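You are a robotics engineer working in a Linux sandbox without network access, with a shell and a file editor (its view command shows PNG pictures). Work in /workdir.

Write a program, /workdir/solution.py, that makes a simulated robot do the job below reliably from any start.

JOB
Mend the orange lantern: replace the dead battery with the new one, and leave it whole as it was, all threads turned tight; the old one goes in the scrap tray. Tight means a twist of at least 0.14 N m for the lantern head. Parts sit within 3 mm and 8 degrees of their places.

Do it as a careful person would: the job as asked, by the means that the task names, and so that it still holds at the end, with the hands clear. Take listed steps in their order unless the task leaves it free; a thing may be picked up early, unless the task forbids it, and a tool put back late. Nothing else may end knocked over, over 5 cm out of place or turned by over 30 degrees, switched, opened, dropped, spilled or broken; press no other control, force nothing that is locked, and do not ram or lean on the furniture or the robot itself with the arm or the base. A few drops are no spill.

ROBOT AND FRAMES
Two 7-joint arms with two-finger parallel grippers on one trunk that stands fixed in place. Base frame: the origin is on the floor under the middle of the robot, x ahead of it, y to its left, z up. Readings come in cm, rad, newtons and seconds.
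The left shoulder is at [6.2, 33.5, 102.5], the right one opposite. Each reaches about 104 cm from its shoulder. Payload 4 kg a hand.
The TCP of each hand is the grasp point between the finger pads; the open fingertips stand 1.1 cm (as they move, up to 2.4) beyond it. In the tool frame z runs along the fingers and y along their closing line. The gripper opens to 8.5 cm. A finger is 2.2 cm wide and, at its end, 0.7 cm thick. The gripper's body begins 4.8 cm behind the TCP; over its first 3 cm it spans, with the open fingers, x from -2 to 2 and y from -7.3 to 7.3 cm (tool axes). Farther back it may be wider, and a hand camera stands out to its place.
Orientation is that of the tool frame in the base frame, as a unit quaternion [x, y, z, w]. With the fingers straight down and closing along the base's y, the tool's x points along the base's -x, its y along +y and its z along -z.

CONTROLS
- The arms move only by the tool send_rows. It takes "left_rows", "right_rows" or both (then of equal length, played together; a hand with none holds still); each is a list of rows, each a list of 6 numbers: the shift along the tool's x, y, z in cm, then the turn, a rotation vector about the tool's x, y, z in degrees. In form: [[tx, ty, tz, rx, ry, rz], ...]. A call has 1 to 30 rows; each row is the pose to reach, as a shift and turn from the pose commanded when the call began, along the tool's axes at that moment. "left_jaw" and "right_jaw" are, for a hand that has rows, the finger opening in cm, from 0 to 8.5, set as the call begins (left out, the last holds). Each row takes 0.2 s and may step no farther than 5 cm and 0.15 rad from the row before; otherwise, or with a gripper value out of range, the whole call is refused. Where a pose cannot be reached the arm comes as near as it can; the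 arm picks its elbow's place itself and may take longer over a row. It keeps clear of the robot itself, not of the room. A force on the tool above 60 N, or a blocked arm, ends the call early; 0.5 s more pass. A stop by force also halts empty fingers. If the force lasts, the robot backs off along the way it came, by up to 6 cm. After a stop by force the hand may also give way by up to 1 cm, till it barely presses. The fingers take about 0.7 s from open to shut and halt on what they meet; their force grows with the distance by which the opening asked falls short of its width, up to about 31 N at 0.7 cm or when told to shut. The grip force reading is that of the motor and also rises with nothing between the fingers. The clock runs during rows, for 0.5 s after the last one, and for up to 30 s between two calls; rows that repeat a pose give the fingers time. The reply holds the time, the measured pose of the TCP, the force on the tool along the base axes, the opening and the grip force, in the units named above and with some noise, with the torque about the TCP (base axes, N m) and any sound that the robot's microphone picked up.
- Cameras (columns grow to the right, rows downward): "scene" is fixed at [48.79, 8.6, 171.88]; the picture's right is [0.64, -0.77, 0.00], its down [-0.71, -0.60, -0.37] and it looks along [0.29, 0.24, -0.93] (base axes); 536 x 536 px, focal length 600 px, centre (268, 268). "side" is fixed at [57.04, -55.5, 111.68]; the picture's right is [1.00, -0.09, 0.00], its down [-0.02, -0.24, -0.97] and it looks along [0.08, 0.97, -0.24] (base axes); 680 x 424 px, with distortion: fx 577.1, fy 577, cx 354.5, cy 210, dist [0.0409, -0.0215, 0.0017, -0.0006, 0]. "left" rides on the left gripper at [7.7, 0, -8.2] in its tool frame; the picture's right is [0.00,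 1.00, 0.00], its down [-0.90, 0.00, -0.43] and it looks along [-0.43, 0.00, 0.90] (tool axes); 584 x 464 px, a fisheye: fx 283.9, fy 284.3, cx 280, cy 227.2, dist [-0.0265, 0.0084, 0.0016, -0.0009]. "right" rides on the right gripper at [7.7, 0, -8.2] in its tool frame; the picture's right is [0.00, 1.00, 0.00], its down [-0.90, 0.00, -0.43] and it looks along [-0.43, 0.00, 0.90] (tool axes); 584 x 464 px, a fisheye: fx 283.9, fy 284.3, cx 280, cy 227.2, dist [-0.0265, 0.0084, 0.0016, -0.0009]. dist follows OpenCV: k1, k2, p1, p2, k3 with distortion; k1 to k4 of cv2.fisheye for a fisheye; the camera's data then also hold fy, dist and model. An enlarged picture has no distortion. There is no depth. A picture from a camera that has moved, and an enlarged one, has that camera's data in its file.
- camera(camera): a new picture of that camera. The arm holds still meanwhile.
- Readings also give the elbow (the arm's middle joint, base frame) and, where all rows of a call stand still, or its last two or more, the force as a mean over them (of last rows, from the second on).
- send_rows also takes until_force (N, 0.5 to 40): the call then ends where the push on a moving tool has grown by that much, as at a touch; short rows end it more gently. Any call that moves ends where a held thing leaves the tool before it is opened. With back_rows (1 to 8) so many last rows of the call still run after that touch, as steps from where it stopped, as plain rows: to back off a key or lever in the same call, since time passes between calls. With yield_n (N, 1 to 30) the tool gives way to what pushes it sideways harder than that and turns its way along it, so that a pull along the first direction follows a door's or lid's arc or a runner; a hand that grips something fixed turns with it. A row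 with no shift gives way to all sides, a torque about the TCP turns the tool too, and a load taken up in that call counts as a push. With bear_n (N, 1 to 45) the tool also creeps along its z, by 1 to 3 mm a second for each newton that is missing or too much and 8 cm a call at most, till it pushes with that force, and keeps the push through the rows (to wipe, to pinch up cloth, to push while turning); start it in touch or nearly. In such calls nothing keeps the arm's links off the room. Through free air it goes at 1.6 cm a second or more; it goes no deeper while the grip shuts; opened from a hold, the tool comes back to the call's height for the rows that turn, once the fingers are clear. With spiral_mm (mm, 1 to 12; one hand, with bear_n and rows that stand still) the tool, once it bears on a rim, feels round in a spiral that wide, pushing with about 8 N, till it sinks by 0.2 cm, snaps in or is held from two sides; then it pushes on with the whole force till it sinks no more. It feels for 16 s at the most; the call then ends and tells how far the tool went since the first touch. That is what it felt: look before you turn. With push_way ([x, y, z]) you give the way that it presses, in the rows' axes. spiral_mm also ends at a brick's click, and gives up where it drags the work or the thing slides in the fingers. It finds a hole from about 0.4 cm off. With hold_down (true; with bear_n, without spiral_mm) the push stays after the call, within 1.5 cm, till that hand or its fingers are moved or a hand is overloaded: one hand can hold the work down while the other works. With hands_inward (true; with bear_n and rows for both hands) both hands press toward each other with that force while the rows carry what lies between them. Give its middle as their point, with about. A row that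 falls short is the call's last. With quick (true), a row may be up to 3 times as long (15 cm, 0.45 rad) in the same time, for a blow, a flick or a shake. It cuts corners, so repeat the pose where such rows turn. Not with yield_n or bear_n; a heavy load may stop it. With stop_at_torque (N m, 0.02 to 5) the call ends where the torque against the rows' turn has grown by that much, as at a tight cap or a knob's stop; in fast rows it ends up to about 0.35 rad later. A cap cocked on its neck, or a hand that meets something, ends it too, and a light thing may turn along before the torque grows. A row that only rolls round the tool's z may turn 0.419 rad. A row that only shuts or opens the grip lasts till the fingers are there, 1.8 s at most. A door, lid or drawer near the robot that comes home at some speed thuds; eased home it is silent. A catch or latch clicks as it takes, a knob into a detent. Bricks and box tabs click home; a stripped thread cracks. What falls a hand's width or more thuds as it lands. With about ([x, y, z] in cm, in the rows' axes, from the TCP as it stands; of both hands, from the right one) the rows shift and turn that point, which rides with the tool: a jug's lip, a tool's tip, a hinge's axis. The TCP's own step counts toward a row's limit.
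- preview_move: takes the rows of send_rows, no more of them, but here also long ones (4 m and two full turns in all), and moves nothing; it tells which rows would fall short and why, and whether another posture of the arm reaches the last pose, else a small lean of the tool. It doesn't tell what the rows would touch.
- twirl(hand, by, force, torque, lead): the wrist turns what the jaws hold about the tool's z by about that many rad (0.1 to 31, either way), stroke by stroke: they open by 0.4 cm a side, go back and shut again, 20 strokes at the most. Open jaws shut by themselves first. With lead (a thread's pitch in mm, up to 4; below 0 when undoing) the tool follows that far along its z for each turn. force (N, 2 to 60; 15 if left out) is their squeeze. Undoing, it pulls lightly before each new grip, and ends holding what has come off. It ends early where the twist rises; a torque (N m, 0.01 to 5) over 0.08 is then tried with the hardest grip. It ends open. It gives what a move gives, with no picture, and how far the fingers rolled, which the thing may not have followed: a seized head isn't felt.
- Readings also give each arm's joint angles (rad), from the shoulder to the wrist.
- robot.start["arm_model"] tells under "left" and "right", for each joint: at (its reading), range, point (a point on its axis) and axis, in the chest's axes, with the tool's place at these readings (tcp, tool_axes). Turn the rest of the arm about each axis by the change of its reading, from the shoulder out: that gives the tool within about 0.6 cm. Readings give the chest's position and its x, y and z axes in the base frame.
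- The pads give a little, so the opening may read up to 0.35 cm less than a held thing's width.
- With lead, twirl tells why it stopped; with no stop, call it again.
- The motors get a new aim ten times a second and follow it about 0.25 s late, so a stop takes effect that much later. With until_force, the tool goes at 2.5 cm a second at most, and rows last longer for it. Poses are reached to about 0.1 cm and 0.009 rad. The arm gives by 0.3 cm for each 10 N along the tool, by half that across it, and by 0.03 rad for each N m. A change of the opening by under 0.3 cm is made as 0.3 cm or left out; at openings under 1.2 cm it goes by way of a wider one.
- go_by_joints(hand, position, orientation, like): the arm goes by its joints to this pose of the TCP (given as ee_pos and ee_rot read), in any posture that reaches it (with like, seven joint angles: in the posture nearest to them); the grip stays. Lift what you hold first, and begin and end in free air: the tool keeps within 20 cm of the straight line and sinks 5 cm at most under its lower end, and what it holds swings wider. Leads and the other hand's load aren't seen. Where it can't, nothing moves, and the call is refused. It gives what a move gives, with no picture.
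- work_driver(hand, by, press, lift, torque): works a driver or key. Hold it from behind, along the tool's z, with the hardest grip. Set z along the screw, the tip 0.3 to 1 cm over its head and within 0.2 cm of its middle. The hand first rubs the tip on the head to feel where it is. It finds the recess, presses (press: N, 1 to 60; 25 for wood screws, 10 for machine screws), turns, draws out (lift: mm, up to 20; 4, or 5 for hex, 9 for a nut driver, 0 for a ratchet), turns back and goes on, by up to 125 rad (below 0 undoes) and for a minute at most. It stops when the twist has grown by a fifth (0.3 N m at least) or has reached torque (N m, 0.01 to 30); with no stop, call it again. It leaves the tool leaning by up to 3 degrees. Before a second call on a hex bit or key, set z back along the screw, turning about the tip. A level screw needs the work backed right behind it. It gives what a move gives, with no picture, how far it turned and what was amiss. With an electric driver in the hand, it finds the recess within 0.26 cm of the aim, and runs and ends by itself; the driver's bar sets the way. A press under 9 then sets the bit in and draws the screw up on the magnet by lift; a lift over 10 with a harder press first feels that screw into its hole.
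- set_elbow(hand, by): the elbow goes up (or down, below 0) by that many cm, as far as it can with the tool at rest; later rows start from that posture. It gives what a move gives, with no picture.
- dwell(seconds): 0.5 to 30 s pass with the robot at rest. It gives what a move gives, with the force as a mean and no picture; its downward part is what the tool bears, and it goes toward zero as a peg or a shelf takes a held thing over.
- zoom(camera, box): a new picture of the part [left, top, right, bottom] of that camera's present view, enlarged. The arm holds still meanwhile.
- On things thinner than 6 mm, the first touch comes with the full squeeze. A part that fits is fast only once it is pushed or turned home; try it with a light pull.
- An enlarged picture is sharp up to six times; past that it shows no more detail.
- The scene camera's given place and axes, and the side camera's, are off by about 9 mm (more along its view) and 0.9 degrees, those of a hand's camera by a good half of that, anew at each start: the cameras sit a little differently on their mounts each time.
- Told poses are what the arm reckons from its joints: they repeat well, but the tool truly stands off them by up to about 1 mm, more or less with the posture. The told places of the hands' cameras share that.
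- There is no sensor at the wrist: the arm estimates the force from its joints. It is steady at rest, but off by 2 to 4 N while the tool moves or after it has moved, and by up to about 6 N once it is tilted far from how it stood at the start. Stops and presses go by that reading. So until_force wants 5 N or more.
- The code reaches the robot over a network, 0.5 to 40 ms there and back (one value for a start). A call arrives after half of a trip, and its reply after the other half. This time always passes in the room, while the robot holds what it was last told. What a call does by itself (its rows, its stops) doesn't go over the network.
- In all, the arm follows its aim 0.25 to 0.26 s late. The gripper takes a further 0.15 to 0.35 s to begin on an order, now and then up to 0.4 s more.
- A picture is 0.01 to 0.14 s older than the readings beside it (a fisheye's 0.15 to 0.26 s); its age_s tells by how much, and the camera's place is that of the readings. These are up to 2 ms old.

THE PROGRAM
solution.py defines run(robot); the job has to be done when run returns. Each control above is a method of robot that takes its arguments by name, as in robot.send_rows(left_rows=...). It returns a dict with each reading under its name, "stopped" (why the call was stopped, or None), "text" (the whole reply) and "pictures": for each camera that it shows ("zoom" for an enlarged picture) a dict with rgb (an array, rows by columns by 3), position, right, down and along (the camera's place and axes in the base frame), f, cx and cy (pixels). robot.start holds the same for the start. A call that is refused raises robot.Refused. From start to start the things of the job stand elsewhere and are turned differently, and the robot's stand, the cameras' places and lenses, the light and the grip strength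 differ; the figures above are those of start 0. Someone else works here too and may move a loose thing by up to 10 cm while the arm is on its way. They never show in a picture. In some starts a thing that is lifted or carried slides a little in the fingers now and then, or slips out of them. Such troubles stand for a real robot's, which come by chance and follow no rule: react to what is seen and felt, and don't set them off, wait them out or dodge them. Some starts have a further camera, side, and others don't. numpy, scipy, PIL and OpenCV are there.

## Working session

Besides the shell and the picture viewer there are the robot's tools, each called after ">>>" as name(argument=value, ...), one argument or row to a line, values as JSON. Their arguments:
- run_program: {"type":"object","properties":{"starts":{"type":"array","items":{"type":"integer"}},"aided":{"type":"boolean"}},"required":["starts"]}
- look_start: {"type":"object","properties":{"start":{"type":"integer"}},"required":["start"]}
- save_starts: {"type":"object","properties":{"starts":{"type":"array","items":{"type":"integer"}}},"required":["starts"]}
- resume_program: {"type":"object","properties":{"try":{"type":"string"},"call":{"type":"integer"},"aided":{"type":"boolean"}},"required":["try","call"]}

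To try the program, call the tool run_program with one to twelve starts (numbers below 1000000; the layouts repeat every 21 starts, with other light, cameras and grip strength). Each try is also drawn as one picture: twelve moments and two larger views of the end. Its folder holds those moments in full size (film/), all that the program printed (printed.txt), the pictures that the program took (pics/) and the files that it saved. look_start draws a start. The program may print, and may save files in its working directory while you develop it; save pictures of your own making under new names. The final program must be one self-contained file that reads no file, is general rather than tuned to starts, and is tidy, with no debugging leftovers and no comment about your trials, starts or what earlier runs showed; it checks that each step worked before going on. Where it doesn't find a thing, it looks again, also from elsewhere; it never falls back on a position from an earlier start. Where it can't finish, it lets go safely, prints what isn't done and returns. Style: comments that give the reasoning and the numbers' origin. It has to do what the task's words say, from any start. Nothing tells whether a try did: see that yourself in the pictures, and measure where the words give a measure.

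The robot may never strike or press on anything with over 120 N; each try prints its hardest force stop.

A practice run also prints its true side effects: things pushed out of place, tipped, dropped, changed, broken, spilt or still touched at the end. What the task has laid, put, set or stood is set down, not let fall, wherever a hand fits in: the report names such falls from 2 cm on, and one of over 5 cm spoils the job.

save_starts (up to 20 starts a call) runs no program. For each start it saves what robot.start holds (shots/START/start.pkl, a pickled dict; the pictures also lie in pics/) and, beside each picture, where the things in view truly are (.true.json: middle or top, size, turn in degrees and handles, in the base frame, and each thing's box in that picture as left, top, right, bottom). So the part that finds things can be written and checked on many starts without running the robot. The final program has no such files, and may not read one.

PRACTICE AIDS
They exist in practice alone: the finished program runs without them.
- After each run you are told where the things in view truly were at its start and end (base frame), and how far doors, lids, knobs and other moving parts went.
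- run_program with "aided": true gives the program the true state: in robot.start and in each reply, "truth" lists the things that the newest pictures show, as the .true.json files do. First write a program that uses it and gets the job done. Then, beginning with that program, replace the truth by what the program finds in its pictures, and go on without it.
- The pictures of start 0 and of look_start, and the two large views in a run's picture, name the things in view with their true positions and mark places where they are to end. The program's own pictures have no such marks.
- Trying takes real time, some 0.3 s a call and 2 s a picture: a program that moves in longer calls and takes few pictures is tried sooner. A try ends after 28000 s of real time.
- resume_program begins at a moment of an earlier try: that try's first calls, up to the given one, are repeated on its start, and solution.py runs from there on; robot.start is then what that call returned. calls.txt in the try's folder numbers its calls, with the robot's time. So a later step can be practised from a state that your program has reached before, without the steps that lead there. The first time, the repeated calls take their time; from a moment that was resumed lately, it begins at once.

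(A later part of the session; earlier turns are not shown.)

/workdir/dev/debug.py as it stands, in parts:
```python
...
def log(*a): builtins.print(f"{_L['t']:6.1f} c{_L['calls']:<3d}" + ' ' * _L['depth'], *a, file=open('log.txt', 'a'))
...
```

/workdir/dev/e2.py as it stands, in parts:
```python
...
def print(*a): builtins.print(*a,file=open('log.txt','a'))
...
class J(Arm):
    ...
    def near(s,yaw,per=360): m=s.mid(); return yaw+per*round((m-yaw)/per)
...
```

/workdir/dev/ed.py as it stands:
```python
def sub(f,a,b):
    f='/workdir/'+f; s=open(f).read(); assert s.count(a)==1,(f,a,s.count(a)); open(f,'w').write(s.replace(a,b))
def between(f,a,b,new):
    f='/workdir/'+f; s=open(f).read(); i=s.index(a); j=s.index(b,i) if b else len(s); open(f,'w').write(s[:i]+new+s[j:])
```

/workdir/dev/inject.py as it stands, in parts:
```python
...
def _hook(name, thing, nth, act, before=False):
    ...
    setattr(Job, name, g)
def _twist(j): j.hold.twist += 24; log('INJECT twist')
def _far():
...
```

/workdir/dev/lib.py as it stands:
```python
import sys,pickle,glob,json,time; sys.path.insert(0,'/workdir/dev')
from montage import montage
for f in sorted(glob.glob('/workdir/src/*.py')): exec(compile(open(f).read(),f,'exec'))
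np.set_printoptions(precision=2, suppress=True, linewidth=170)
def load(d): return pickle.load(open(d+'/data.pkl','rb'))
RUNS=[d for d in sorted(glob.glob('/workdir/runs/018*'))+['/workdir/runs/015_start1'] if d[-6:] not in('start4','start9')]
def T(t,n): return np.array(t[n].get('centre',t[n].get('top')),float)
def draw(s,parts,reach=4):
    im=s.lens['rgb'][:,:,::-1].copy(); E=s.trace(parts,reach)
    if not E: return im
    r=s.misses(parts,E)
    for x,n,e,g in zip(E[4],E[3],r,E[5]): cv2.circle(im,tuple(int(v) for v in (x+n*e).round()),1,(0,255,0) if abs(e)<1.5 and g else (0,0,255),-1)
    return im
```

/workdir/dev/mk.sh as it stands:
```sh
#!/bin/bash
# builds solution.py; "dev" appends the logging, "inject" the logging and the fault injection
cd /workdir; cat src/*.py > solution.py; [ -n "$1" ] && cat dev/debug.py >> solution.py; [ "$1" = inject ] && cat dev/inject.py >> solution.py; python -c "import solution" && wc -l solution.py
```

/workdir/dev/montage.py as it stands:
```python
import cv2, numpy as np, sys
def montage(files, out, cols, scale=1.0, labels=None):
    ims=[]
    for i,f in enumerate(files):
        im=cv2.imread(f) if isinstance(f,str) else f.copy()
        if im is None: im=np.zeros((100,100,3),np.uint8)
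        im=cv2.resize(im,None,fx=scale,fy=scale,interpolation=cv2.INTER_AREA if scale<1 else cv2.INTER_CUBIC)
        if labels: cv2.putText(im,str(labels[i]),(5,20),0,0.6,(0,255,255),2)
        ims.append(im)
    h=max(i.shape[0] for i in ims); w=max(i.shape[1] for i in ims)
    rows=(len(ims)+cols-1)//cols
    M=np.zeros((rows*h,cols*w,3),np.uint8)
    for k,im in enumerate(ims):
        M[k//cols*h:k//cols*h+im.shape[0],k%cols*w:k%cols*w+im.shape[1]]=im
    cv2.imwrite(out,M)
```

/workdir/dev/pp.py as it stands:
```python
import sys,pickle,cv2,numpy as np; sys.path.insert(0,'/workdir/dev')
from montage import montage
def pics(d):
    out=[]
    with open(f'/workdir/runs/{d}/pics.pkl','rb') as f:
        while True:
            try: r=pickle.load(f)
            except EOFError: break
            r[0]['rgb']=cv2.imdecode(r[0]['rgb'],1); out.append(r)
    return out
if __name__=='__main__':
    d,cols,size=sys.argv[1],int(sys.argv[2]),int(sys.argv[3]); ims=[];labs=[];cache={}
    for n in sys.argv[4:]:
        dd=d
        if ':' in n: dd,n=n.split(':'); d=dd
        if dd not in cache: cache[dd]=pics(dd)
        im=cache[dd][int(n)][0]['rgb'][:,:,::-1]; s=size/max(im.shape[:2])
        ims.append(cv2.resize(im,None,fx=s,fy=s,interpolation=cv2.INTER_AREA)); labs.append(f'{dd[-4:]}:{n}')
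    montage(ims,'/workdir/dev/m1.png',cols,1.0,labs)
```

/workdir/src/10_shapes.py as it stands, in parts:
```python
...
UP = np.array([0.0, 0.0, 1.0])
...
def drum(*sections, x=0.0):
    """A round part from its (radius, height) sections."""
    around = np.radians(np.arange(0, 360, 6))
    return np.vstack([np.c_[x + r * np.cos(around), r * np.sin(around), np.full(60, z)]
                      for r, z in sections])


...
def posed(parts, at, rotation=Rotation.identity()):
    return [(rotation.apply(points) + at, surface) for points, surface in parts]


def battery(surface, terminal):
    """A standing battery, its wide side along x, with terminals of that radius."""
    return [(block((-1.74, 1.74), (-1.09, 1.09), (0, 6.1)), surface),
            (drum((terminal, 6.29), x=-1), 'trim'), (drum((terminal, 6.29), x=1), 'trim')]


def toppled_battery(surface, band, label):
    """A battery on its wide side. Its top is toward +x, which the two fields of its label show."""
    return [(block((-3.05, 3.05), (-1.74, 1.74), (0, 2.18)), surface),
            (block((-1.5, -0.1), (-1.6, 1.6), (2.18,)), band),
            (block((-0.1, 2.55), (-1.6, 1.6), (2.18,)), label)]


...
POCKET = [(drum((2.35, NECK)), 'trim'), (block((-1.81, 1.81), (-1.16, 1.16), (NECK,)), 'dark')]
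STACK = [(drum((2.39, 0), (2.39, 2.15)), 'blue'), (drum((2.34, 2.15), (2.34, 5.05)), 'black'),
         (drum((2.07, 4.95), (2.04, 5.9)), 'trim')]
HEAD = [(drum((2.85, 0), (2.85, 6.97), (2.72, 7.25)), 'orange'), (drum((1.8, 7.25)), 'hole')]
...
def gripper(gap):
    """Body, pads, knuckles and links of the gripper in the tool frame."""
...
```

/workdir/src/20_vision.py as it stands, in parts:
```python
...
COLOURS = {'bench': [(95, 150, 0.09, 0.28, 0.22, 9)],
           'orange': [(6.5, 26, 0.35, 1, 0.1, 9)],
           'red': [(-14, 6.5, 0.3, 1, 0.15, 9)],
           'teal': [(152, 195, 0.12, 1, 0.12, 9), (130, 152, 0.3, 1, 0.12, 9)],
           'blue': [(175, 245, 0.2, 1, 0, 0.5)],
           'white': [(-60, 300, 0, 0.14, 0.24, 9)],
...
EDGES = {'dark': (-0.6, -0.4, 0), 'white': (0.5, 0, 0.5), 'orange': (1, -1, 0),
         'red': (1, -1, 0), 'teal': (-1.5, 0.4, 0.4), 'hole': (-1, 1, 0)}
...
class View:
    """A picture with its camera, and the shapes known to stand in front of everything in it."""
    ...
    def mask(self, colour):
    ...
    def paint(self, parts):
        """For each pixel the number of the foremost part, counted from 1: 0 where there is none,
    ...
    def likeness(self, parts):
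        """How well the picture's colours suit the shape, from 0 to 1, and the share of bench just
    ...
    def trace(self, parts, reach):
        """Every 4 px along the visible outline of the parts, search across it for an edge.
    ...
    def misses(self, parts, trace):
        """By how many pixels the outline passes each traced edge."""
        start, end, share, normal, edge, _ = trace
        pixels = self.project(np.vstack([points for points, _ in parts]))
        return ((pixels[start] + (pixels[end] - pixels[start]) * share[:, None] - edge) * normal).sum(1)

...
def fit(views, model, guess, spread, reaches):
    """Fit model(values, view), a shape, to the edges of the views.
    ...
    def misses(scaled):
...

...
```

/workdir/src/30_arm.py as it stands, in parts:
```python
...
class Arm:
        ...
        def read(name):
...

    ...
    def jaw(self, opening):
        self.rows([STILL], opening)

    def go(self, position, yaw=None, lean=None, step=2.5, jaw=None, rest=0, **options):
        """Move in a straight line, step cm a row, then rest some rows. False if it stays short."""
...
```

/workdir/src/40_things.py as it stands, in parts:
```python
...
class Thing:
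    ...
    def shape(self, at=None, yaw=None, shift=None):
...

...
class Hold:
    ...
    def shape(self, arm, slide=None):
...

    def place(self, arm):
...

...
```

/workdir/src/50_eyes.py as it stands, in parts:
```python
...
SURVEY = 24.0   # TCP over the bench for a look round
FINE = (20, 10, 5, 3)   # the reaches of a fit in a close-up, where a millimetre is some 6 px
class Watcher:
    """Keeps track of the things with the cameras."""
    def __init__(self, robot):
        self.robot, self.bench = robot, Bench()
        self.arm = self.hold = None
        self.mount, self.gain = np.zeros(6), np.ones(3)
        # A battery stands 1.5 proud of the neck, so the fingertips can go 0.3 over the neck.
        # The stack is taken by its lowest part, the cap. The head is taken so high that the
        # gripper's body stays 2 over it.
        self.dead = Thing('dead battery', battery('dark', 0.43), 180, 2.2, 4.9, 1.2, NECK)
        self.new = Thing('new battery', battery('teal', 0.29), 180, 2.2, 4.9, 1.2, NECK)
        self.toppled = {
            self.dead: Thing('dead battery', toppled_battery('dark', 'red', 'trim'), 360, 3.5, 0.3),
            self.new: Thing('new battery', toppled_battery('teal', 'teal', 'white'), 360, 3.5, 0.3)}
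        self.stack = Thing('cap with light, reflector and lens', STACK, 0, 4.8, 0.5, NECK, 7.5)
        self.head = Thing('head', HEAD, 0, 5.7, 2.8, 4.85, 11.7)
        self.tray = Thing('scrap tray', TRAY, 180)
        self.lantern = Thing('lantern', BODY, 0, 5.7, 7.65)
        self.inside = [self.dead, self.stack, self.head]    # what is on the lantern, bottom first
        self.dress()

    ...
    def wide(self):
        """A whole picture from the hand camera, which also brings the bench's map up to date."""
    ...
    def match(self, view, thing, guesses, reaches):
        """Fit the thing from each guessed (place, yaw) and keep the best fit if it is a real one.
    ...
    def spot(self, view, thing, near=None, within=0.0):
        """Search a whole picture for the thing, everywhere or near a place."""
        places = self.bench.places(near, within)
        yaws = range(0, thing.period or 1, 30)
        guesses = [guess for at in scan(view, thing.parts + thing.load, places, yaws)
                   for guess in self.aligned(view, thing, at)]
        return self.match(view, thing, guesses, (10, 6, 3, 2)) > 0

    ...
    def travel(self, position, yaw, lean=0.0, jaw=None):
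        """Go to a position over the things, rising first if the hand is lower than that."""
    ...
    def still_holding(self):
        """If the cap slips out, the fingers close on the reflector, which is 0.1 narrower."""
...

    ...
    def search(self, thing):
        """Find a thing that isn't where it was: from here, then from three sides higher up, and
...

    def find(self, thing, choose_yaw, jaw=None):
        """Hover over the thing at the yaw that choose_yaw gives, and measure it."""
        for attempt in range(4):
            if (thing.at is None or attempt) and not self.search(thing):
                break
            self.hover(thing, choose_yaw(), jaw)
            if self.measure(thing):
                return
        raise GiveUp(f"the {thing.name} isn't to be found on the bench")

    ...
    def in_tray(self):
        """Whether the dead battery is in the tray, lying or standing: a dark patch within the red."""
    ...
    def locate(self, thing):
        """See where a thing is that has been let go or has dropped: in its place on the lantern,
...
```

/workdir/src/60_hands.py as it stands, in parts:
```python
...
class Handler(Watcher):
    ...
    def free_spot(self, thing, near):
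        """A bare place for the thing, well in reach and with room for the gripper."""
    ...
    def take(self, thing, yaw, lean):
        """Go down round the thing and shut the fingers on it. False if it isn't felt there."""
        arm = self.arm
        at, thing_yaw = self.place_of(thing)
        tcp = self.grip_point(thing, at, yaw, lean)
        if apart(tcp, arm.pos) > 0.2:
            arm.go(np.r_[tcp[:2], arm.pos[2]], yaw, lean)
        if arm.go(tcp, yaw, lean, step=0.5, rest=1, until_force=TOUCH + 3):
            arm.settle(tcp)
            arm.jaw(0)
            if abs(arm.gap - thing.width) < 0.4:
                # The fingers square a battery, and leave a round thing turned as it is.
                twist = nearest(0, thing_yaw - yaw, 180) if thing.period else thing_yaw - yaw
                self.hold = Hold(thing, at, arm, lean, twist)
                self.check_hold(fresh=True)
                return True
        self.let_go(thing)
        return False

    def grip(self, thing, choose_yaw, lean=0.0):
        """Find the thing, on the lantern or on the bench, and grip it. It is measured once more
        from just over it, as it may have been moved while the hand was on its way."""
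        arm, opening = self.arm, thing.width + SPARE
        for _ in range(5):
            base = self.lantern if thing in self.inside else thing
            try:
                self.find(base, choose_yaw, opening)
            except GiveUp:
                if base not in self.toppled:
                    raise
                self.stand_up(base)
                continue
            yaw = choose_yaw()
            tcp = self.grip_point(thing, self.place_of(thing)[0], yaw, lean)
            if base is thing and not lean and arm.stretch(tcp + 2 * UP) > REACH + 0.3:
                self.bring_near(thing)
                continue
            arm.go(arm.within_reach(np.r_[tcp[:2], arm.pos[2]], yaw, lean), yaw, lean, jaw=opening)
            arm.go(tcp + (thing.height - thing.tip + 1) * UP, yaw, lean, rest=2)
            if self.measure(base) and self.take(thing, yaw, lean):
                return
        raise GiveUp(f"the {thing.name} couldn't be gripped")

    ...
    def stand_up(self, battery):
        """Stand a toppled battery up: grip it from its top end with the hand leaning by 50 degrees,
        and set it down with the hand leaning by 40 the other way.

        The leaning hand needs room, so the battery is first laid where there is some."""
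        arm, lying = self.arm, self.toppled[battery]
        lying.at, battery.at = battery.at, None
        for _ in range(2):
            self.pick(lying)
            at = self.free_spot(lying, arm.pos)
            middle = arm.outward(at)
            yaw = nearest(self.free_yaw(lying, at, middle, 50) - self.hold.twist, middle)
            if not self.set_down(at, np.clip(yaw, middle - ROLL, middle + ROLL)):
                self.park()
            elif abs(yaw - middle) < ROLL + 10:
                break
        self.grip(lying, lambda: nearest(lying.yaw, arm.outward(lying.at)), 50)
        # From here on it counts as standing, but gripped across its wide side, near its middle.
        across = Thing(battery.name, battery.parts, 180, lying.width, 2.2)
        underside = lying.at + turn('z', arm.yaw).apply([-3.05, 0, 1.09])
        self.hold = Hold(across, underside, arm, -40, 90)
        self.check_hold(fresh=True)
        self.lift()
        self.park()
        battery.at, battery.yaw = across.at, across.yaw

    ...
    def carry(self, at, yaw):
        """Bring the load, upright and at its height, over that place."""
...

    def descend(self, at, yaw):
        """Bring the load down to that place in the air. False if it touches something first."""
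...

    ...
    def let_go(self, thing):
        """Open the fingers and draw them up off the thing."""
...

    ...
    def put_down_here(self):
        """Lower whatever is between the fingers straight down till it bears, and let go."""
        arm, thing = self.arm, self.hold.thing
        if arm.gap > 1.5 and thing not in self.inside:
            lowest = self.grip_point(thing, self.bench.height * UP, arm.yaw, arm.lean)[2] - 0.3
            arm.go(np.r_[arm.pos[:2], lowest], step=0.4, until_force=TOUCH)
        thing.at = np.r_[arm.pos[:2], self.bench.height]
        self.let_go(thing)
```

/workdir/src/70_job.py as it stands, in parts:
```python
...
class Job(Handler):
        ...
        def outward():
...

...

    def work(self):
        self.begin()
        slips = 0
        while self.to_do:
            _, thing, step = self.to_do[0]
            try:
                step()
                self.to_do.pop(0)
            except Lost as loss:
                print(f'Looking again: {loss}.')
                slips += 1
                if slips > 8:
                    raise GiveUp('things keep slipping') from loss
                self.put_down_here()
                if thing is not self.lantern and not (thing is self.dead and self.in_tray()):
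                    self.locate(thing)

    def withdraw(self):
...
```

View /workdir/dev/m1.png

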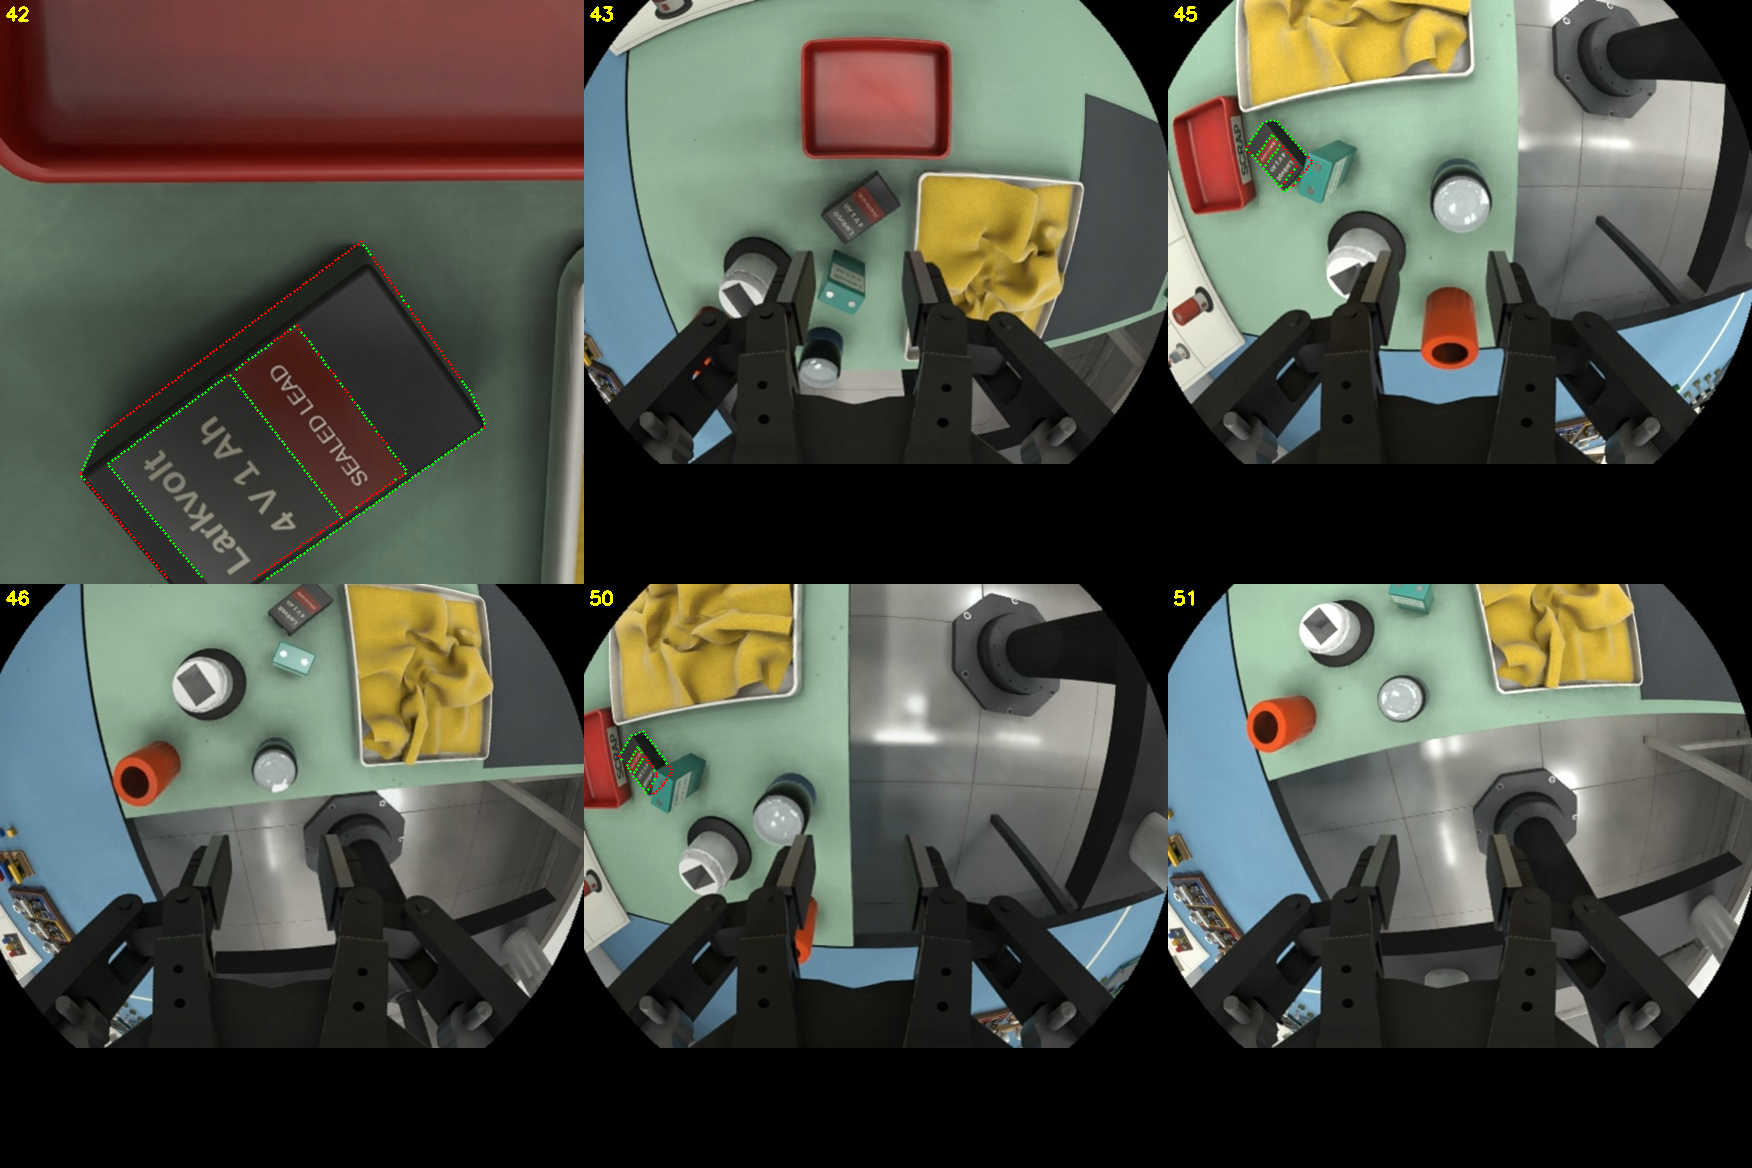

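```bash
cd /workdir; cat > dev/t18.py <<'EOF'
exec(open('/workdir/dev/lib.py').read())
from pp import pics
P=pics('026_start213')
for n in (42,43,45,46,50):
    p,arm,mount,gain,T=P[n]
    w=Watcher(None)
    v=View(p,gain,mount,posed(gripper(arm[2]),arm[0],arm[1]))
    ly=w.toppled[w.dead]
    sh=ly.shape(np.array([76.62,22.36,74]),126.1)
    num=v.paint(sh)
    hsv=cv2.cvtColor(v.rgb/255,cv2.COLOR_RGB2HSV); hsv[...,0]=(hsv[...,0]+60)%360-60
    for k in (1,2,3):
        print(n,k,(num==k).sum(),np.percentile(hsv[num==k],[10,50,90],axis=0).T.round(2).tolist(), v.mask('dark')[num==k].mean().round(2), v.mask('black')[num==k].mean().round(2), v.mask('red')[num==k].mean().round(2))
    val,s=fit([v],lambda a,_: ly.shape(np.r_[a[:2],74],a[2]),[76.62,22.36,126.1],[1,1,10],(10,6,3,2)); print(val,s,v.likeness(sh))
EOF
python dev/t18.py; grep -h "match dead bat\|match new batt" runs/02[34]*/log.txt | grep -o "match .* q=0\.." | sort | uniq -c
```

```text
42 1 34310 [[54.09, 107.98, 290.22], [0.01, 0.02, 0.16], [0.11, 0.16, 0.2]] 1.0 1.0 0.0
42 2 14920 [[5.94, 7.05, 10.65], [0.31, 0.55, 0.71], [0.25, 0.28, 0.34]] 0.69 0.89 0.36
42 3 26843 [[43.89, 76.76, 84.77], [0.02, 0.04, 0.11], [0.16, 0.22, 0.36]] 0.87 0.89 0.0
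[ 76.61  22.36 126.2 ] 0.5031185031185031 (np.float64(0.7443306322484603), np.float64(0.9145407516356444))
43 1 1413 [[7.71, 100.17, 132.64], [0.02, 0.08, 0.15], [0.15, 0.2, 0.27]] 0.94 0.95 0.0
43 2 588 [[5.65, 7.82, 10.79], [0.38, 0.49, 0.58], [0.28, 0.34, 0.41]] 0.16 0.43 0.22
43 3 1147 [[20.18, 51.14, 83.09], [0.04, 0.07, 0.14], [0.23, 0.28, 0.38]] 0.63 0.77 0.0
[ 76.65  22.43 126.28] 0.9560439560439561 (np.float64(0.6538476130030372), np.float64(0.9149720212911151))
45 1 1490 [[11.2, 125.94, 166.93], [0.02, 0.15, 0.38], [0.13, 0.24, 0.41]] 0.78 0.82 0.01
45 2 378 [[6.41, 7.94, 10.23], [0.4, 0.5, 0.55], [0.39, 0.47, 0.58]] 0.0 0.0 0.12
45 3 797 [[24.99, 55.5, 82.07], [0.05, 0.08, 0.13], [0.27, 0.31, 0.46]] 0.38 0.58 0.0
[ 76.73  22.34 126.14] 0.7564102564102564 (np.float64(0.5567302204467004), np.float64(0.5581988105352591))
46 1 824 [[12.57, 107.48, 131.13], [0.02, 0.08, 0.16], [0.24, 0.27, 0.33]] 0.79 0.9 0.0
46 2 367 [[6.09, 8.28, 11.16], [0.32, 0.41, 0.47], [0.36, 0.43, 0.53]] 0.01 0.04 0.16
46 3 736 [[23.53, 55.99, 84.46], [0.05, 0.07, 0.13], [0.29, 0.34, 0.46]] 0.14 0.38 0.0
[ 76.65  22.35 125.87] 0.9454545454545454 (np.float64(0.5367207025171284), np.float64(0.9697876159138499))
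50 1 1194 [[12.85, 132.27, 169.8], [0.06, 0.21, 0.54], [0.1, 0.2, 0.46]] 0.71 0.8 0.0
50 2 236 [[6.53, 8.11, 10.01], [0.39, 0.5, 0.54], [0.33, 0.41, 0.51]] 0.02 0.08 0.1
50 3 501 [[33.39, 61.8, 158.95], [0.07, 0.1, 0.29], [0.25, 0.3, 0.42]] 0.48 0.62 0.0
[ 76.73  22.31 126.02] 0.7142857142857143 (np.float64(0.5210554264918084), np.float64(0.49653045489591363))
      6 match new batt 15 q=0.0
      1 match new batt 15 q=0.3
      3 match new batt 15 q=0.5
      1 match new batt 15 q=0.7
     11 match new batt 3 q=0.0
      5 match new batt 3 q=0.3
      4 match new batt 3 q=0.4
      3 match new batt 3 q=0.5
      9 match new batt 3 q=0.6
      8 match new batt 3 q=0.7
      4 match new batt 3 q=0.8
      2 match new batt 3 q=0.9
      1 match new batt 6 q=0.0
      1 match new batt 6 q=0.3
      4 match new batt 6 q=0.4
      3 match new batt 6 q=0.5
      1 match new batt 6 q=0.6
      4 match new batt 6 q=0.7
      2 match new batt 6 q=0.8
      8 match new batt 9 q=0.0
      1 match new batt 9 q=0.3
      3 match new batt 9 q=0.5
      5 match new batt 9 q=0.6
     24 match new batt 9 q=0.7
     17 match new batt 9 q=0.8
      1 match new batt 9 q=0.9
```

```bash
cd /workdir; cat runs/02[3456]*/log.txt | grep -o "match .* q=0\.." | awk '{n=$(NF-1); if (n<=4 ) print $2,$3,$NF}' | sed 's/ [0-9] / /' | sort | uniq -c | awk '{k=$2; a[k]=a[k]" "$NF":"$1} END{for(k in a) print k,a[k]}'; grep -n "match.*q=0\.[45]" runs/02[56]*/log.txt | grep -v "lantern 1 " | awk '$0 ~ / [24] q=/' | cut -c1-190 | head -20
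```

```text
scrap  q=0.6:1 q=0.8:14 q=0.9:36
lantern  q=0.0:12 q=0.3:21 q=0.4:74 q=0.5:42 q=0.6:19 q=0.7:149 q=0.8:509 q=0.9:233
cap  q=0.4:6 q=0.5:27 q=0.6:27 q=0.7:10 q=0.8:4
new  q=0.0:43 q=0.3:5 q=0.4:9 q=0.5:9 q=0.6:17 q=0.7:27 q=0.8:21 q=0.9:3
head  q=0.0:2 q=0.8:4 q=0.9:69
dead  q=0.0:5 q=0.5:1
runs/025_start211/log.txt:136: 247.9 c157      match cap with 2 q=0.51 [60.95 42.51 74.02] yaw 140.6   err[-0.05 -0.01] tyaw -39.0 pic 50
runs/025_start211/log.txt:137: 250.3 c160     match cap with 2 q=0.50 [60.95 42.53 74.02] yaw 140.6   err[-0.05 -0.03] tyaw -39.0 pic 51
runs/025_start212/log.txt:138: 245.1 c161      match cap with 2 q=0.56 [68.05 47.95 74.  ] yaw 95.9   err[-0.05  0.05] tyaw -83.0 pic 50
runs/025_start212/log.txt:139: 247.4 c164     match cap with 2 q=0.59 [68.09 48.02 74.  ] yaw 95.9   err[-0.09 -0.02] tyaw -83.0 pic 51
runs/025_start215/log.txt:119: 232.0 c146      match new batt 4 q=0.52 [70.76 33.61 74.  ] yaw 69.5   err[-0.06  0.09] tyaw -110.0 pic 45
runs/025_start215/log.txt:146: 264.6 c172      match cap with 2 q=0.58 [74.46 42.92 73.95] yaw -140.9   err[-0.06  0.08] tyaw -140.0 pic 54
runs/025_start218/log.txt:163: 284.3 c187      match cap with 2 q=0.53 [55.59 45.98 73.88] yaw 1.5   err[0.01 0.12] tyaw -178.0 pic 56
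runs/025_start218/log.txt:164: 286.6 c190     match cap with 2 q=0.55 [55.62 45.99 73.88] yaw 1.5   err[-0.02  0.11] tyaw -178.0 pic 57
runs/025_start220/log.txt:164: 285.4 c187      match cap with 2 q=0.53 [55.1  40.93 73.99] yaw -49.2   err[-0.    0.07] tyaw -50.0 pic 59
runs/025_start222/log.txt:119: 242.9 c149      match new batt 4 q=0.59 [64.5  -8.82 73.84] yaw -17.8   err[0.   0.02] tyaw 162.0 pic 45
runs/026_start210/log.txt:160: 273.8 c178      match cap with 2 q=0.58 [58.62 29.43 73.97] yaw -98.0   err[-0.02  0.07] tyaw -99.0 pic 55
runs/026_start213/log.txt:123: 226.7 c144     match dead bat 4 q=0.52 [52.92 23.84 73.99] yaw 90.1   err[23.68 -1.44] tyaw 36.0 pic 47
runs/026_start217/log.txt:159: 263.8 c178      match cap with 2 q=0.54 [55.16 24.45 73.98] yaw 74.0   err[0.04 0.05] tyaw -105.0 pic 54
```

```bash
cd /workdir; cat > dev/t19.py <<'EOF'
exec(open('/workdir/dev/lib.py').read())
from pp import pics
import re
kind=sys.argv[1]; pat={'stack':'cap with','new':'new batt','lantern':'lantern'}[kind]; lim=float(sys.argv[2])
ims=[];labs=[]
for d in sorted(glob.glob('/workdir/runs/02[3456]*')):
    rows=[m for m in (re.search(r'match '+pat+r' [24] q=(\S+) \[(.*?)\] yaw (\S+).*pic (\d+)',l) for l in open(d+'/log.txt')) if m and 0<float(m[1])<lim]
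    if not rows: continue
    P=pics(d.split('/')[-1])
    for m in rows:
        p,arm,mount,gain,T=P[int(m[4])]
        if p.get('model')=='fisheye' or p['rgb'].shape[0]==536: continue
        w=Watcher(None); th=getattr(w,kind)
        v=View(p,gain,mount,posed(gripper(arm[2]),arm[0],arm[1]))
        sh=th.shape(np.array(m[2].split(),float),float(m[3]))
        num=v.paint(sh); E=v.trace(sh,3); r=v.misses(sh,E)
        print(d[-12:],m[4],m[1],'support %.2f'%np.mean(E[5]&(abs(r)<1.5)),'like %.2f'%v.likeness(sh)[0],[v.mask(s)[num==k+1].mean().round(2) for k,(_,s) in enumerate(sh) if s in COLOURS])
        ims.append(cv2.resize(draw(v,sh),(400,400))); labs.append(d[-3:]+':'+m[4])
montage(ims[:12],'/workdir/dev/m1.png',4,1.0,labs[:12])
EOF
python dev/t19.py stack 0.52
```

```text
025_start211 50 0.51 support 0.67 like 0.82 [np.float64(0.59), np.float64(0.96)]
025_start211 51 0.50 support 0.60 like 0.86 [np.float64(0.69), np.float64(0.96)]
```

View /workdir/dev/m1.png

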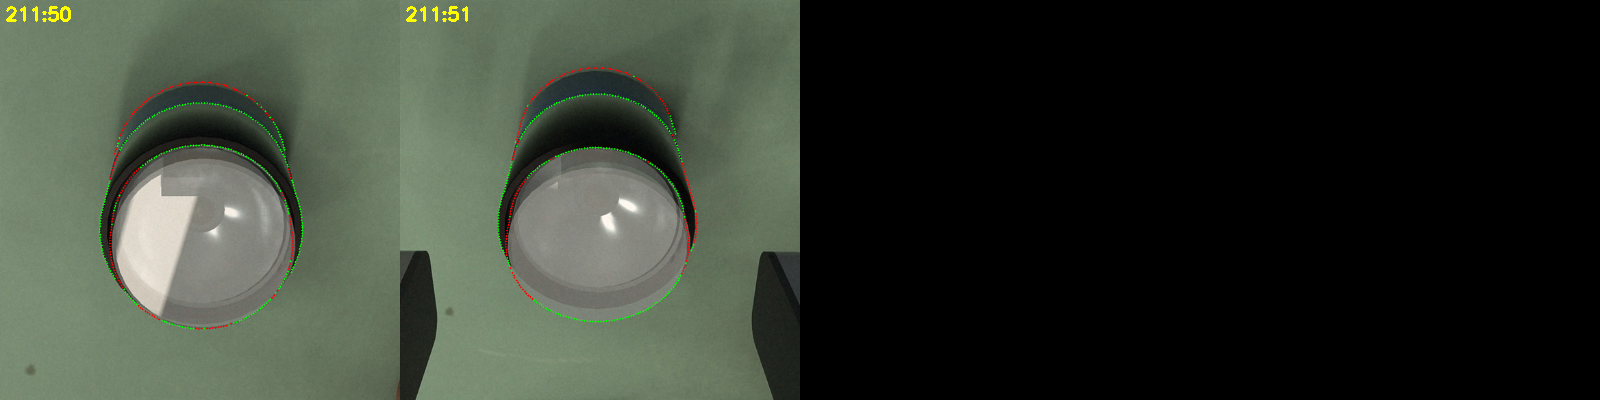

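```bash
cd /workdir; cat > dev/t20.py <<'EOF'
exec(open('/workdir/dev/lib.py').read())
from pp import pics
import re,os
if not os.path.exists('dev/stackset.pkl'):
    S=[]
    for d in sorted(glob.glob('/workdir/runs/02[3456]*')):
        rows=[m for m in (re.search(r'match cap with [124] q=(\S+) \[(.*?)\] yaw (\S+).*pic (\d+)',l) for l in open(d+'/log.txt')) if m and 0<float(m[1])]
        if not rows: continue
        P=pics(d.split('/')[-1])
        for m in rows:
            p,arm,mount,gain,T=P[int(m[4])]
            if p.get('model')=='fisheye' or p['rgb'].shape[0]==536: continue
            S.append((d[-12:]+':'+m[4],float(m[1]),p,arm,mount,gain,np.array(m[2].split(),float),T['contact cap']))
    pickle.dump(S,open('dev/stackset.pkl','wb'))
S=pickle.load(open('dev/stackset.pkl','rb'))
def shape(v):
    return [(drum((v[0], v[1]), (v[2], v[3])), 'blue'), (drum((v[4], v[3]), (v[4], v[5])), 'black'),(drum((v[6], 4.95), (v[7], v[8])), 'trim')]
g=np.array([2.39,0,2.39,2.15,2.34,5.05,2.07,2.04,5.9]); out=[]; ims=[];labs=[]
for name,q,p,arm,mount,gain,at,t in S:
    v=View(p,gain,mount,posed(gripper(arm[2]),arm[0],arm[1]))
    val,s=fit([v],lambda a,_: posed(shape(a[2:]),np.r_[a[:2],at[2]]),np.r_[at[:2],g],[.1,.1,1e-3,.3,.05,.1,.05,.1,.05,.05,.1],(12,8,5,3))
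    sh=posed(shape(val[2:]),np.r_[val[:2],at[2]]); num=v.paint(sh)
    out.append(np.r_[q,s,v.likeness(sh)[0],val[2:],np.array(t['centre'][:2])-val[:2],[v.mask(c)[num==k+1].mean() for k,c in enumerate(('blue','black'))]])
    if q<0.52: ims.append(cv2.resize(draw(v,sh),(400,400))); labs.append(name)
out=np.array(out); print(np.percentile(out,[0,10,50,90],axis=0))
montage(ims[:12],'/workdir/dev/m1.png',4,1.0,labs[:12])
EOF
python dev/t20.py
```

```text
[[ 0.43  0.63  0.68  2.39 -0.09  2.37  2.06  2.32  5.    2.04  1.95  5.69 -0.14 -0.16  0.16  0.94]
 [ 0.5   0.75  0.73  2.39  0.03  2.37  2.1   2.33  5.03  2.06  2.01  5.8  -0.07 -0.05  0.28  0.98]
 [ 0.61  0.82  0.85  2.39  0.16  2.38  2.15  2.33  5.07  2.07  2.04  5.87 -0.02  0.01  0.62  0.99]
 [ 0.77  0.88  0.93  2.39  0.3   2.39  2.2   2.34  5.1   2.09  2.05  5.94  0.07  0.11  0.81  1.  ]]
```

View /workdir/dev/m1.png

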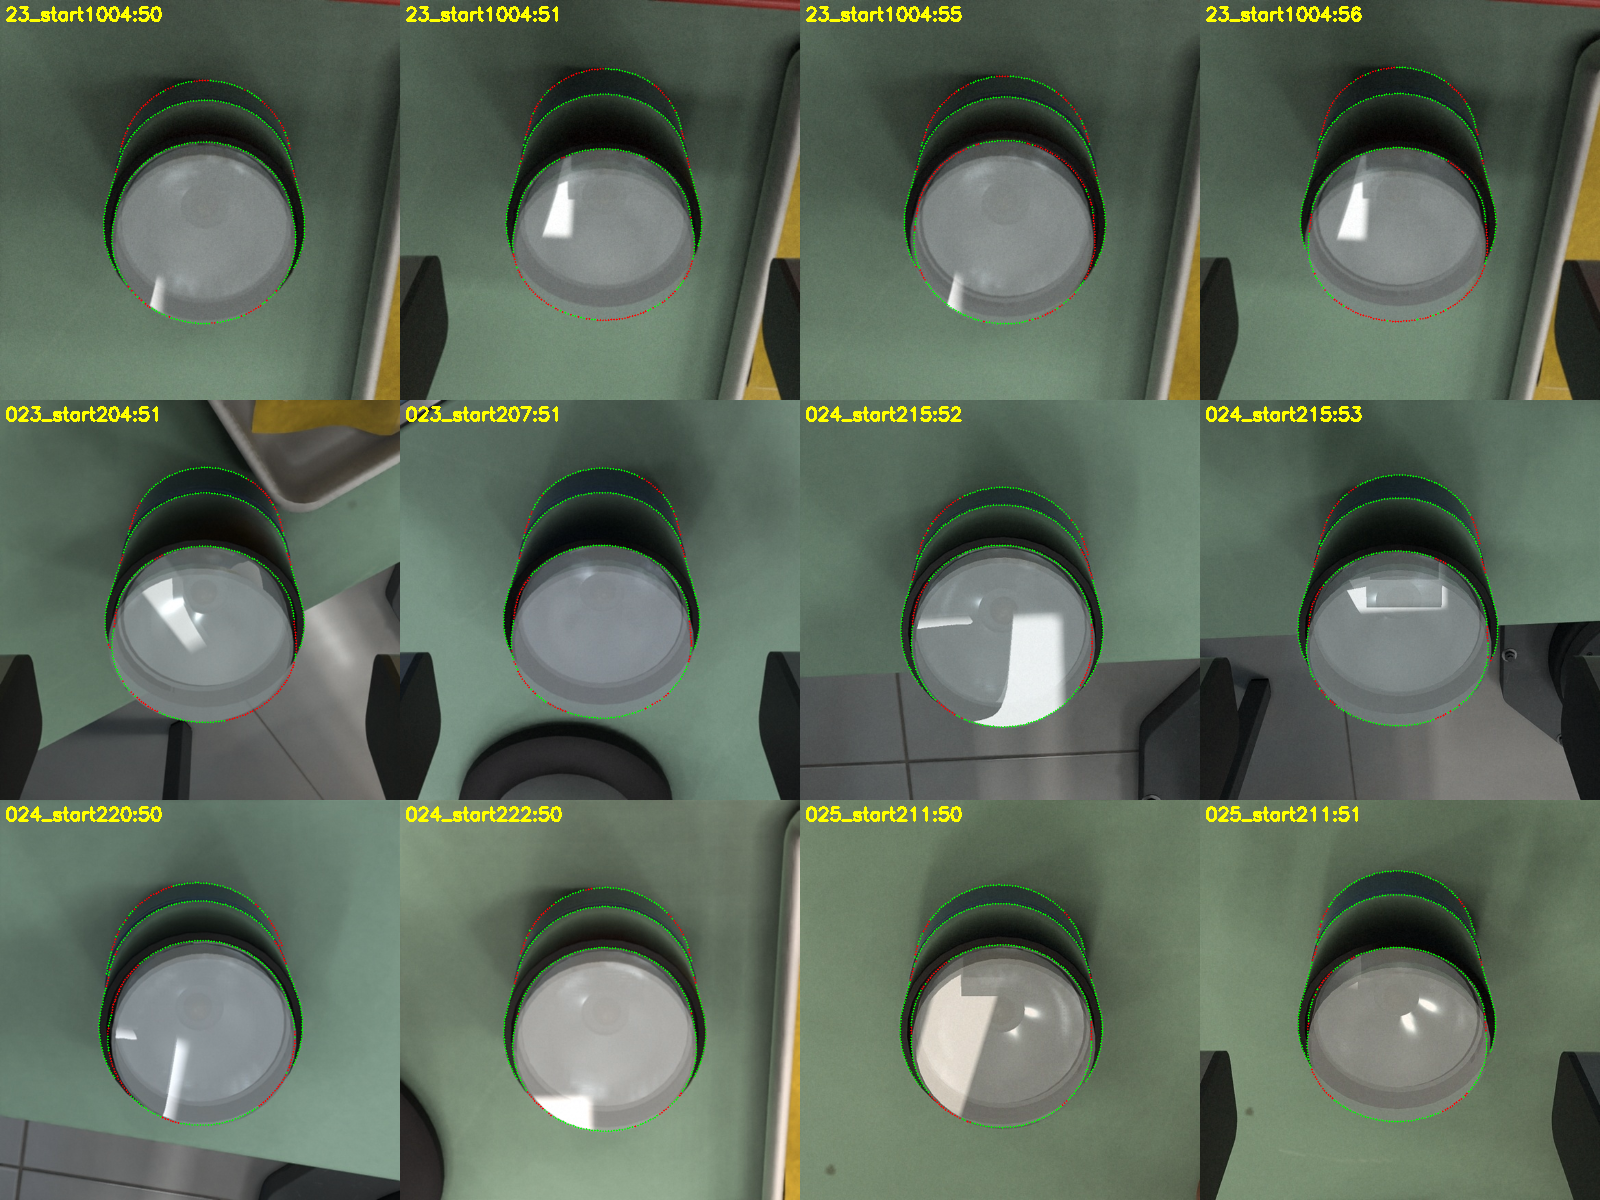

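```bash
cd /workdir; cat > dev/t21.py <<'EOF'
exec(open('/workdir/dev/lib.py').read())
S=pickle.load(open('dev/stackset.pkl','rb'))
for z,blue,edge in ((0,(175,245,0.2,1,0,0.5),None),(0.15,(175,245,0.2,1,0,0.5),None),(0.15,(155,245,0.15,1,0,0.4),None),(0.15,(150,245,0.15,1,0,0.4),None),(0.15,(155,245,0.15,1,0,0.4),(-.6,-1,.3)),(0.15,(155,245,0.15,1,0,0.4),(-.5,-1,0))):
    COLOURS['blue']=[blue]; EDGES.pop('blue',0)
    if edge: EDGES['blue']=edge
    out=[]
    for name,q,p,arm,mount,gain,at,t in S:
        v=View(p,gain,mount,posed(gripper(arm[2]),arm[0],arm[1]))
        w=Watcher(None); th=w.stack; th.parts=[(drum((2.39, z), (2.38, 2.15)), 'blue'), (drum((2.33, 2.15), (2.33, 5.07)), 'black'),(drum((2.07, 4.95), (2.04, 5.87)), 'trim')] if z else STACK
        th.at=at+[.1,-.1,0]
        q=w.match(v,th,[(th.at,0)],FINE)
        out.append(np.r_[q,v.likeness(th.shape())[0],np.array(t['centre'][:2])-th.at[:2]])
    print(z,blue,edge); print(np.percentile(out,[0,10,50,90,100],axis=0).T)
EOF
python dev/t21.py
```

```text
0 (175, 245, 0.2, 1, 0, 0.5) None
[[ 0.43  0.49  0.6   0.74  0.81]
 [ 0.67  0.72  0.84  0.92  0.96]
 [-0.14 -0.07 -0.01  0.06  0.11]
 [-0.15 -0.05  0.01  0.11  0.15]]
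0.15 (175, 245, 0.2, 1, 0, 0.5) None
[[ 0.47  0.52  0.63  0.72  0.8 ]
 [ 0.68  0.73  0.85  0.93  0.97]
 [-0.15 -0.08 -0.02  0.06  0.1 ]
 [-0.16 -0.05  0.01  0.11  0.16]]
0.15 (155, 245, 0.15, 1, 0, 0.4) None
[[ 0.55  0.63  0.71  0.81  0.85]
 [ 0.78  0.89  0.95  0.99  1.  ]
 [-0.15 -0.08 -0.02  0.06  0.1 ]
 [-0.16 -0.05  0.01  0.11  0.16]]
0.15 (150, 245, 0.15, 1, 0, 0.4) None
[[ 0.58  0.64  0.73  0.82  0.86]
 [ 0.82  0.92  0.97  0.99  1.  ]
 [-0.15 -0.08 -0.02  0.06  0.1 ]
 [-0.16 -0.05  0.01  0.11  0.16]]
0.15 (155, 245, 0.15, 1, 0, 0.4) (-0.6, -1, 0.3)
[[ 0.51  0.59  0.71  0.81  0.84]
 [ 0.78  0.89  0.95  0.99  1.  ]
 [-0.15 -0.08 -0.02  0.06  0.1 ]
 [-0.16 -0.05  0.01  0.11  0.16]]
0.15 (155, 245, 0.15, 1, 0, 0.4) (-0.5, -1, 0)
[[ 0.52  0.6   0.71  0.8   0.84]
 [ 0.78  0.89  0.95  0.99  1.  ]
 [-0.15 -0.08 -0.02  0.06  0.1 ]
 [-0.16 -0.05  0.01  0.11  0.16]]
```

```bash
cd /workdir; python - <<'EOF'
import sys; sys.path.insert(0,'dev')
from ed import *
sub('src/10_shapes.py',"""STACK = [(drum((2.39, 0), (2.39, 2.15)), 'blue'), (drum((2.34, 2.15), (2.34, 5.05)), 'black'),
         (drum((2.07, 4.95), (2.04, 5.9)), 'trim')]""","""STACK = [(drum((2.39, 0.15), (2.38, 2.15)), 'blue'), (drum((2.33, 2.15), (2.33, 5.07)), 'black'),
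         (drum((2.07, 4.95), (2.04, 5.87)), 'trim')]""")
sub('src/20_vision.py',"'blue': [(175, 245, 0.2, 1, 0, 0.5)],","'blue': [(150, 245, 0.15, 1, 0, 0.4)],")
sub('src/20_vision.py',"           'teal':","           'rust': [(-10, 18, 0.28, 1, 0.1, 9)],\n           'teal':")
sub('src/50_eyes.py',"toppled_battery('dark', 'red', 'trim')","toppled_battery('dark', 'rust', 'trim')")
EOF
sed -i "s/ \[24\] q=/ [124] q=/" dev/t19.py; python dev/t19.py new 0.66
```

```text
025_start215 45 0.52 support 0.53 like 0.90 [np.float64(0.9)]
025_start222 45 0.59 support 0.57 like 0.86 [np.float64(0.86)]
```

View /workdir/dev/m1.png

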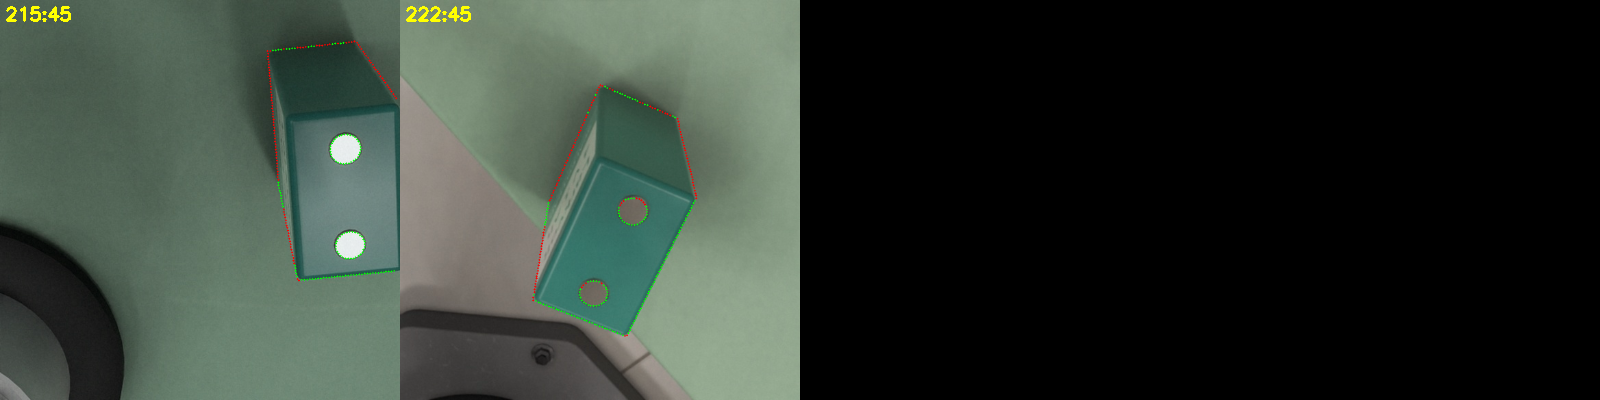

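```bash
cd /workdir; python - <<'EOF'
import sys; sys.path.insert(0,'dev')
from ed import *
sub('src/50_eyes.py','''        """Search a whole picture for the thing, everywhere or near a place."""''','''        """Search a whole picture for the thing, everywhere or near a place, and rate the match."""''')
sub('src/50_eyes.py',"return self.match(view, thing, guesses, (10, 6, 3, 2)) > 0","return self.match(view, thing, guesses, (10, 6, 3, 2))")
sub('src/60_hands.py','''            try:
                self.find(base, choose_yaw, opening)
            except GiveUp:
                if base not in self.toppled:
                    raise
                self.stand_up(base)
                continue
''','''            self.find(base, choose_yaw, opening)
''')
sub('src/60_hands.py','''        """Stand a toppled battery up: grip it from its top end with the hand leaning by 50 degrees,
        and set it down with the hand leaning by 40 the other way.

        The leaning hand needs room, so the battery is first laid where there is some."""
        arm, lying = self.arm, self.toppled[battery]
        lying.at, battery.at = battery.at, None
''','''        """Stand a dropped battery up if it has toppled: grip it from its top end with the hand
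        leaning by 50 degrees, and set it down with the hand leaning by 40 the other way.

        The leaning hand needs room, so the battery is first laid where there is some."""
        arm, lying = self.arm, self.toppled[battery]
        if battery in self.inside or self.likeliest([battery, lying], battery.at) is battery:
            return
        battery.at = None
''')
sub('src/50_eyes.py','''    def find(self, thing, choose_yaw, jaw=None):''','''    def likeliest(self, forms, near):
        """Look at a place from three sides, and return that form of a thing which matches best."""
        best = 0.0, forms[0], near, 0.0
        for swing in (0, 120, -120):
            self.travel(np.r_[near[:2], self.bench.height + SURVEY], self.arm.outward(near) + swing)
            view = self.wide()
            for form in forms:
                quality = self.spot(view, form, near, 15)
                if quality > best[0]:
                    best = quality, form, form.at, form.yaw
        form = best[1]
        form.at, form.yaw = best[2:]
        return form

    def find(self, thing, choose_yaw, jaw=None):''')
sub('src/70_job.py','''                self.put_down_here()
                if thing is not self.lantern and not (thing is self.dead and self.in_tray()):
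                    self.locate(thing)
''','''                self.recover(thing)
''')
sub('src/70_job.py','''    def work(self):''','''    def recover(self, thing):
        """Let go of a thing that has slipped, and see where it has got to."""
        thing.at = self.put_down_here()
        if thing is self.lantern or thing is self.dead and self.in_tray():
            return
        self.locate(thing)
        if thing in self.toppled:
            self.to_do.insert(0, (f'standing the {thing.name} up', thing, lambda: self.stand_up(thing)))

    def work(self):''')
sub('src/60_hands.py','''        """Lower whatever is between the fingers straight down till it bears, and let go."""''','''        """Lower whatever is between the fingers straight down till it bears, let go, and return
        the place on the bench under the hand."""''')
sub('src/60_hands.py','''        thing.at = np.r_[arm.pos[:2], self.bench.height]
        self.let_go(thing)
''','''        self.let_go(thing)
        return np.r_[arm.pos[:2], self.bench.height]
''')
between('dev/inject.py','def _twist','_LAY =','''def _topple(j, sense=1):
    a = j.arm; at = j.free_spot(j.hold.thing, a.pos); yaw = a.yaw
    j.carry(at, yaw); j.descend(at + 1.5 * UP, yaw); p0, y0, l0 = a.pos, a.yaw, a.lean
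    log('INJECT topple', j.hold.thing.name, at)
    a.rows([[0, 0, 0, sense * 8 * k, 0, 0] for k in range(1, 5)])
    a.jaw(6); a.rows([[0, 0, -2 * k, 0, 0, 0] for k in range(1, 4)])
    a.rows([[0, 0, 0, -sense * 8 * k, 0, 0] for k in range(1, 5)]); a.jaw(0); j.still_holding()
_PLAN = {
    0: lambda: _hook('lift', 'new', 1, _topple),
    3: lambda: _hook('lift', 'dead', 1, _topple),
    7: lambda: _hook('lift', 'new', 1, lambda j: _topple(j, -1)),
    4: lambda: _hook('lift', 'new', 1, _topple),
    8: lambda: _hook('lift', 'dead', 1, lambda j: _topple(j, -1)),
    11: lambda: _hook('lift', 'new', 1, _topple),
}
''')
EOF
dev/mk.sh inject; cat dev/sum.sh
```

```text
1579 solution.py
#!/bin/bash
# one-line digest of the unusual events of a batch
for d in /workdir/runs/$1_*; do echo -n "${d##*start}: "; grep -E "INJECT|SLID|search|!!|STOP|heard|lower -> (0\.[2-9]|[1-9]|-0\.[3-9])|take -> False|comes_off -> False|descend|bring_near|body_offset -> None|Trace|END" $d/log.txt | sed 1d | sed -E 's/ gap \S+//; s/hold SLID/SL/; s/STOP stopped in row . \(\w+ hand\): (.{45}).*/STOP \1/' | awk '{$1=int($1);$2=""};1' | tr -s ' ' | tr '\n' '|' | cut -c1-${2:-700}; echo; done
```

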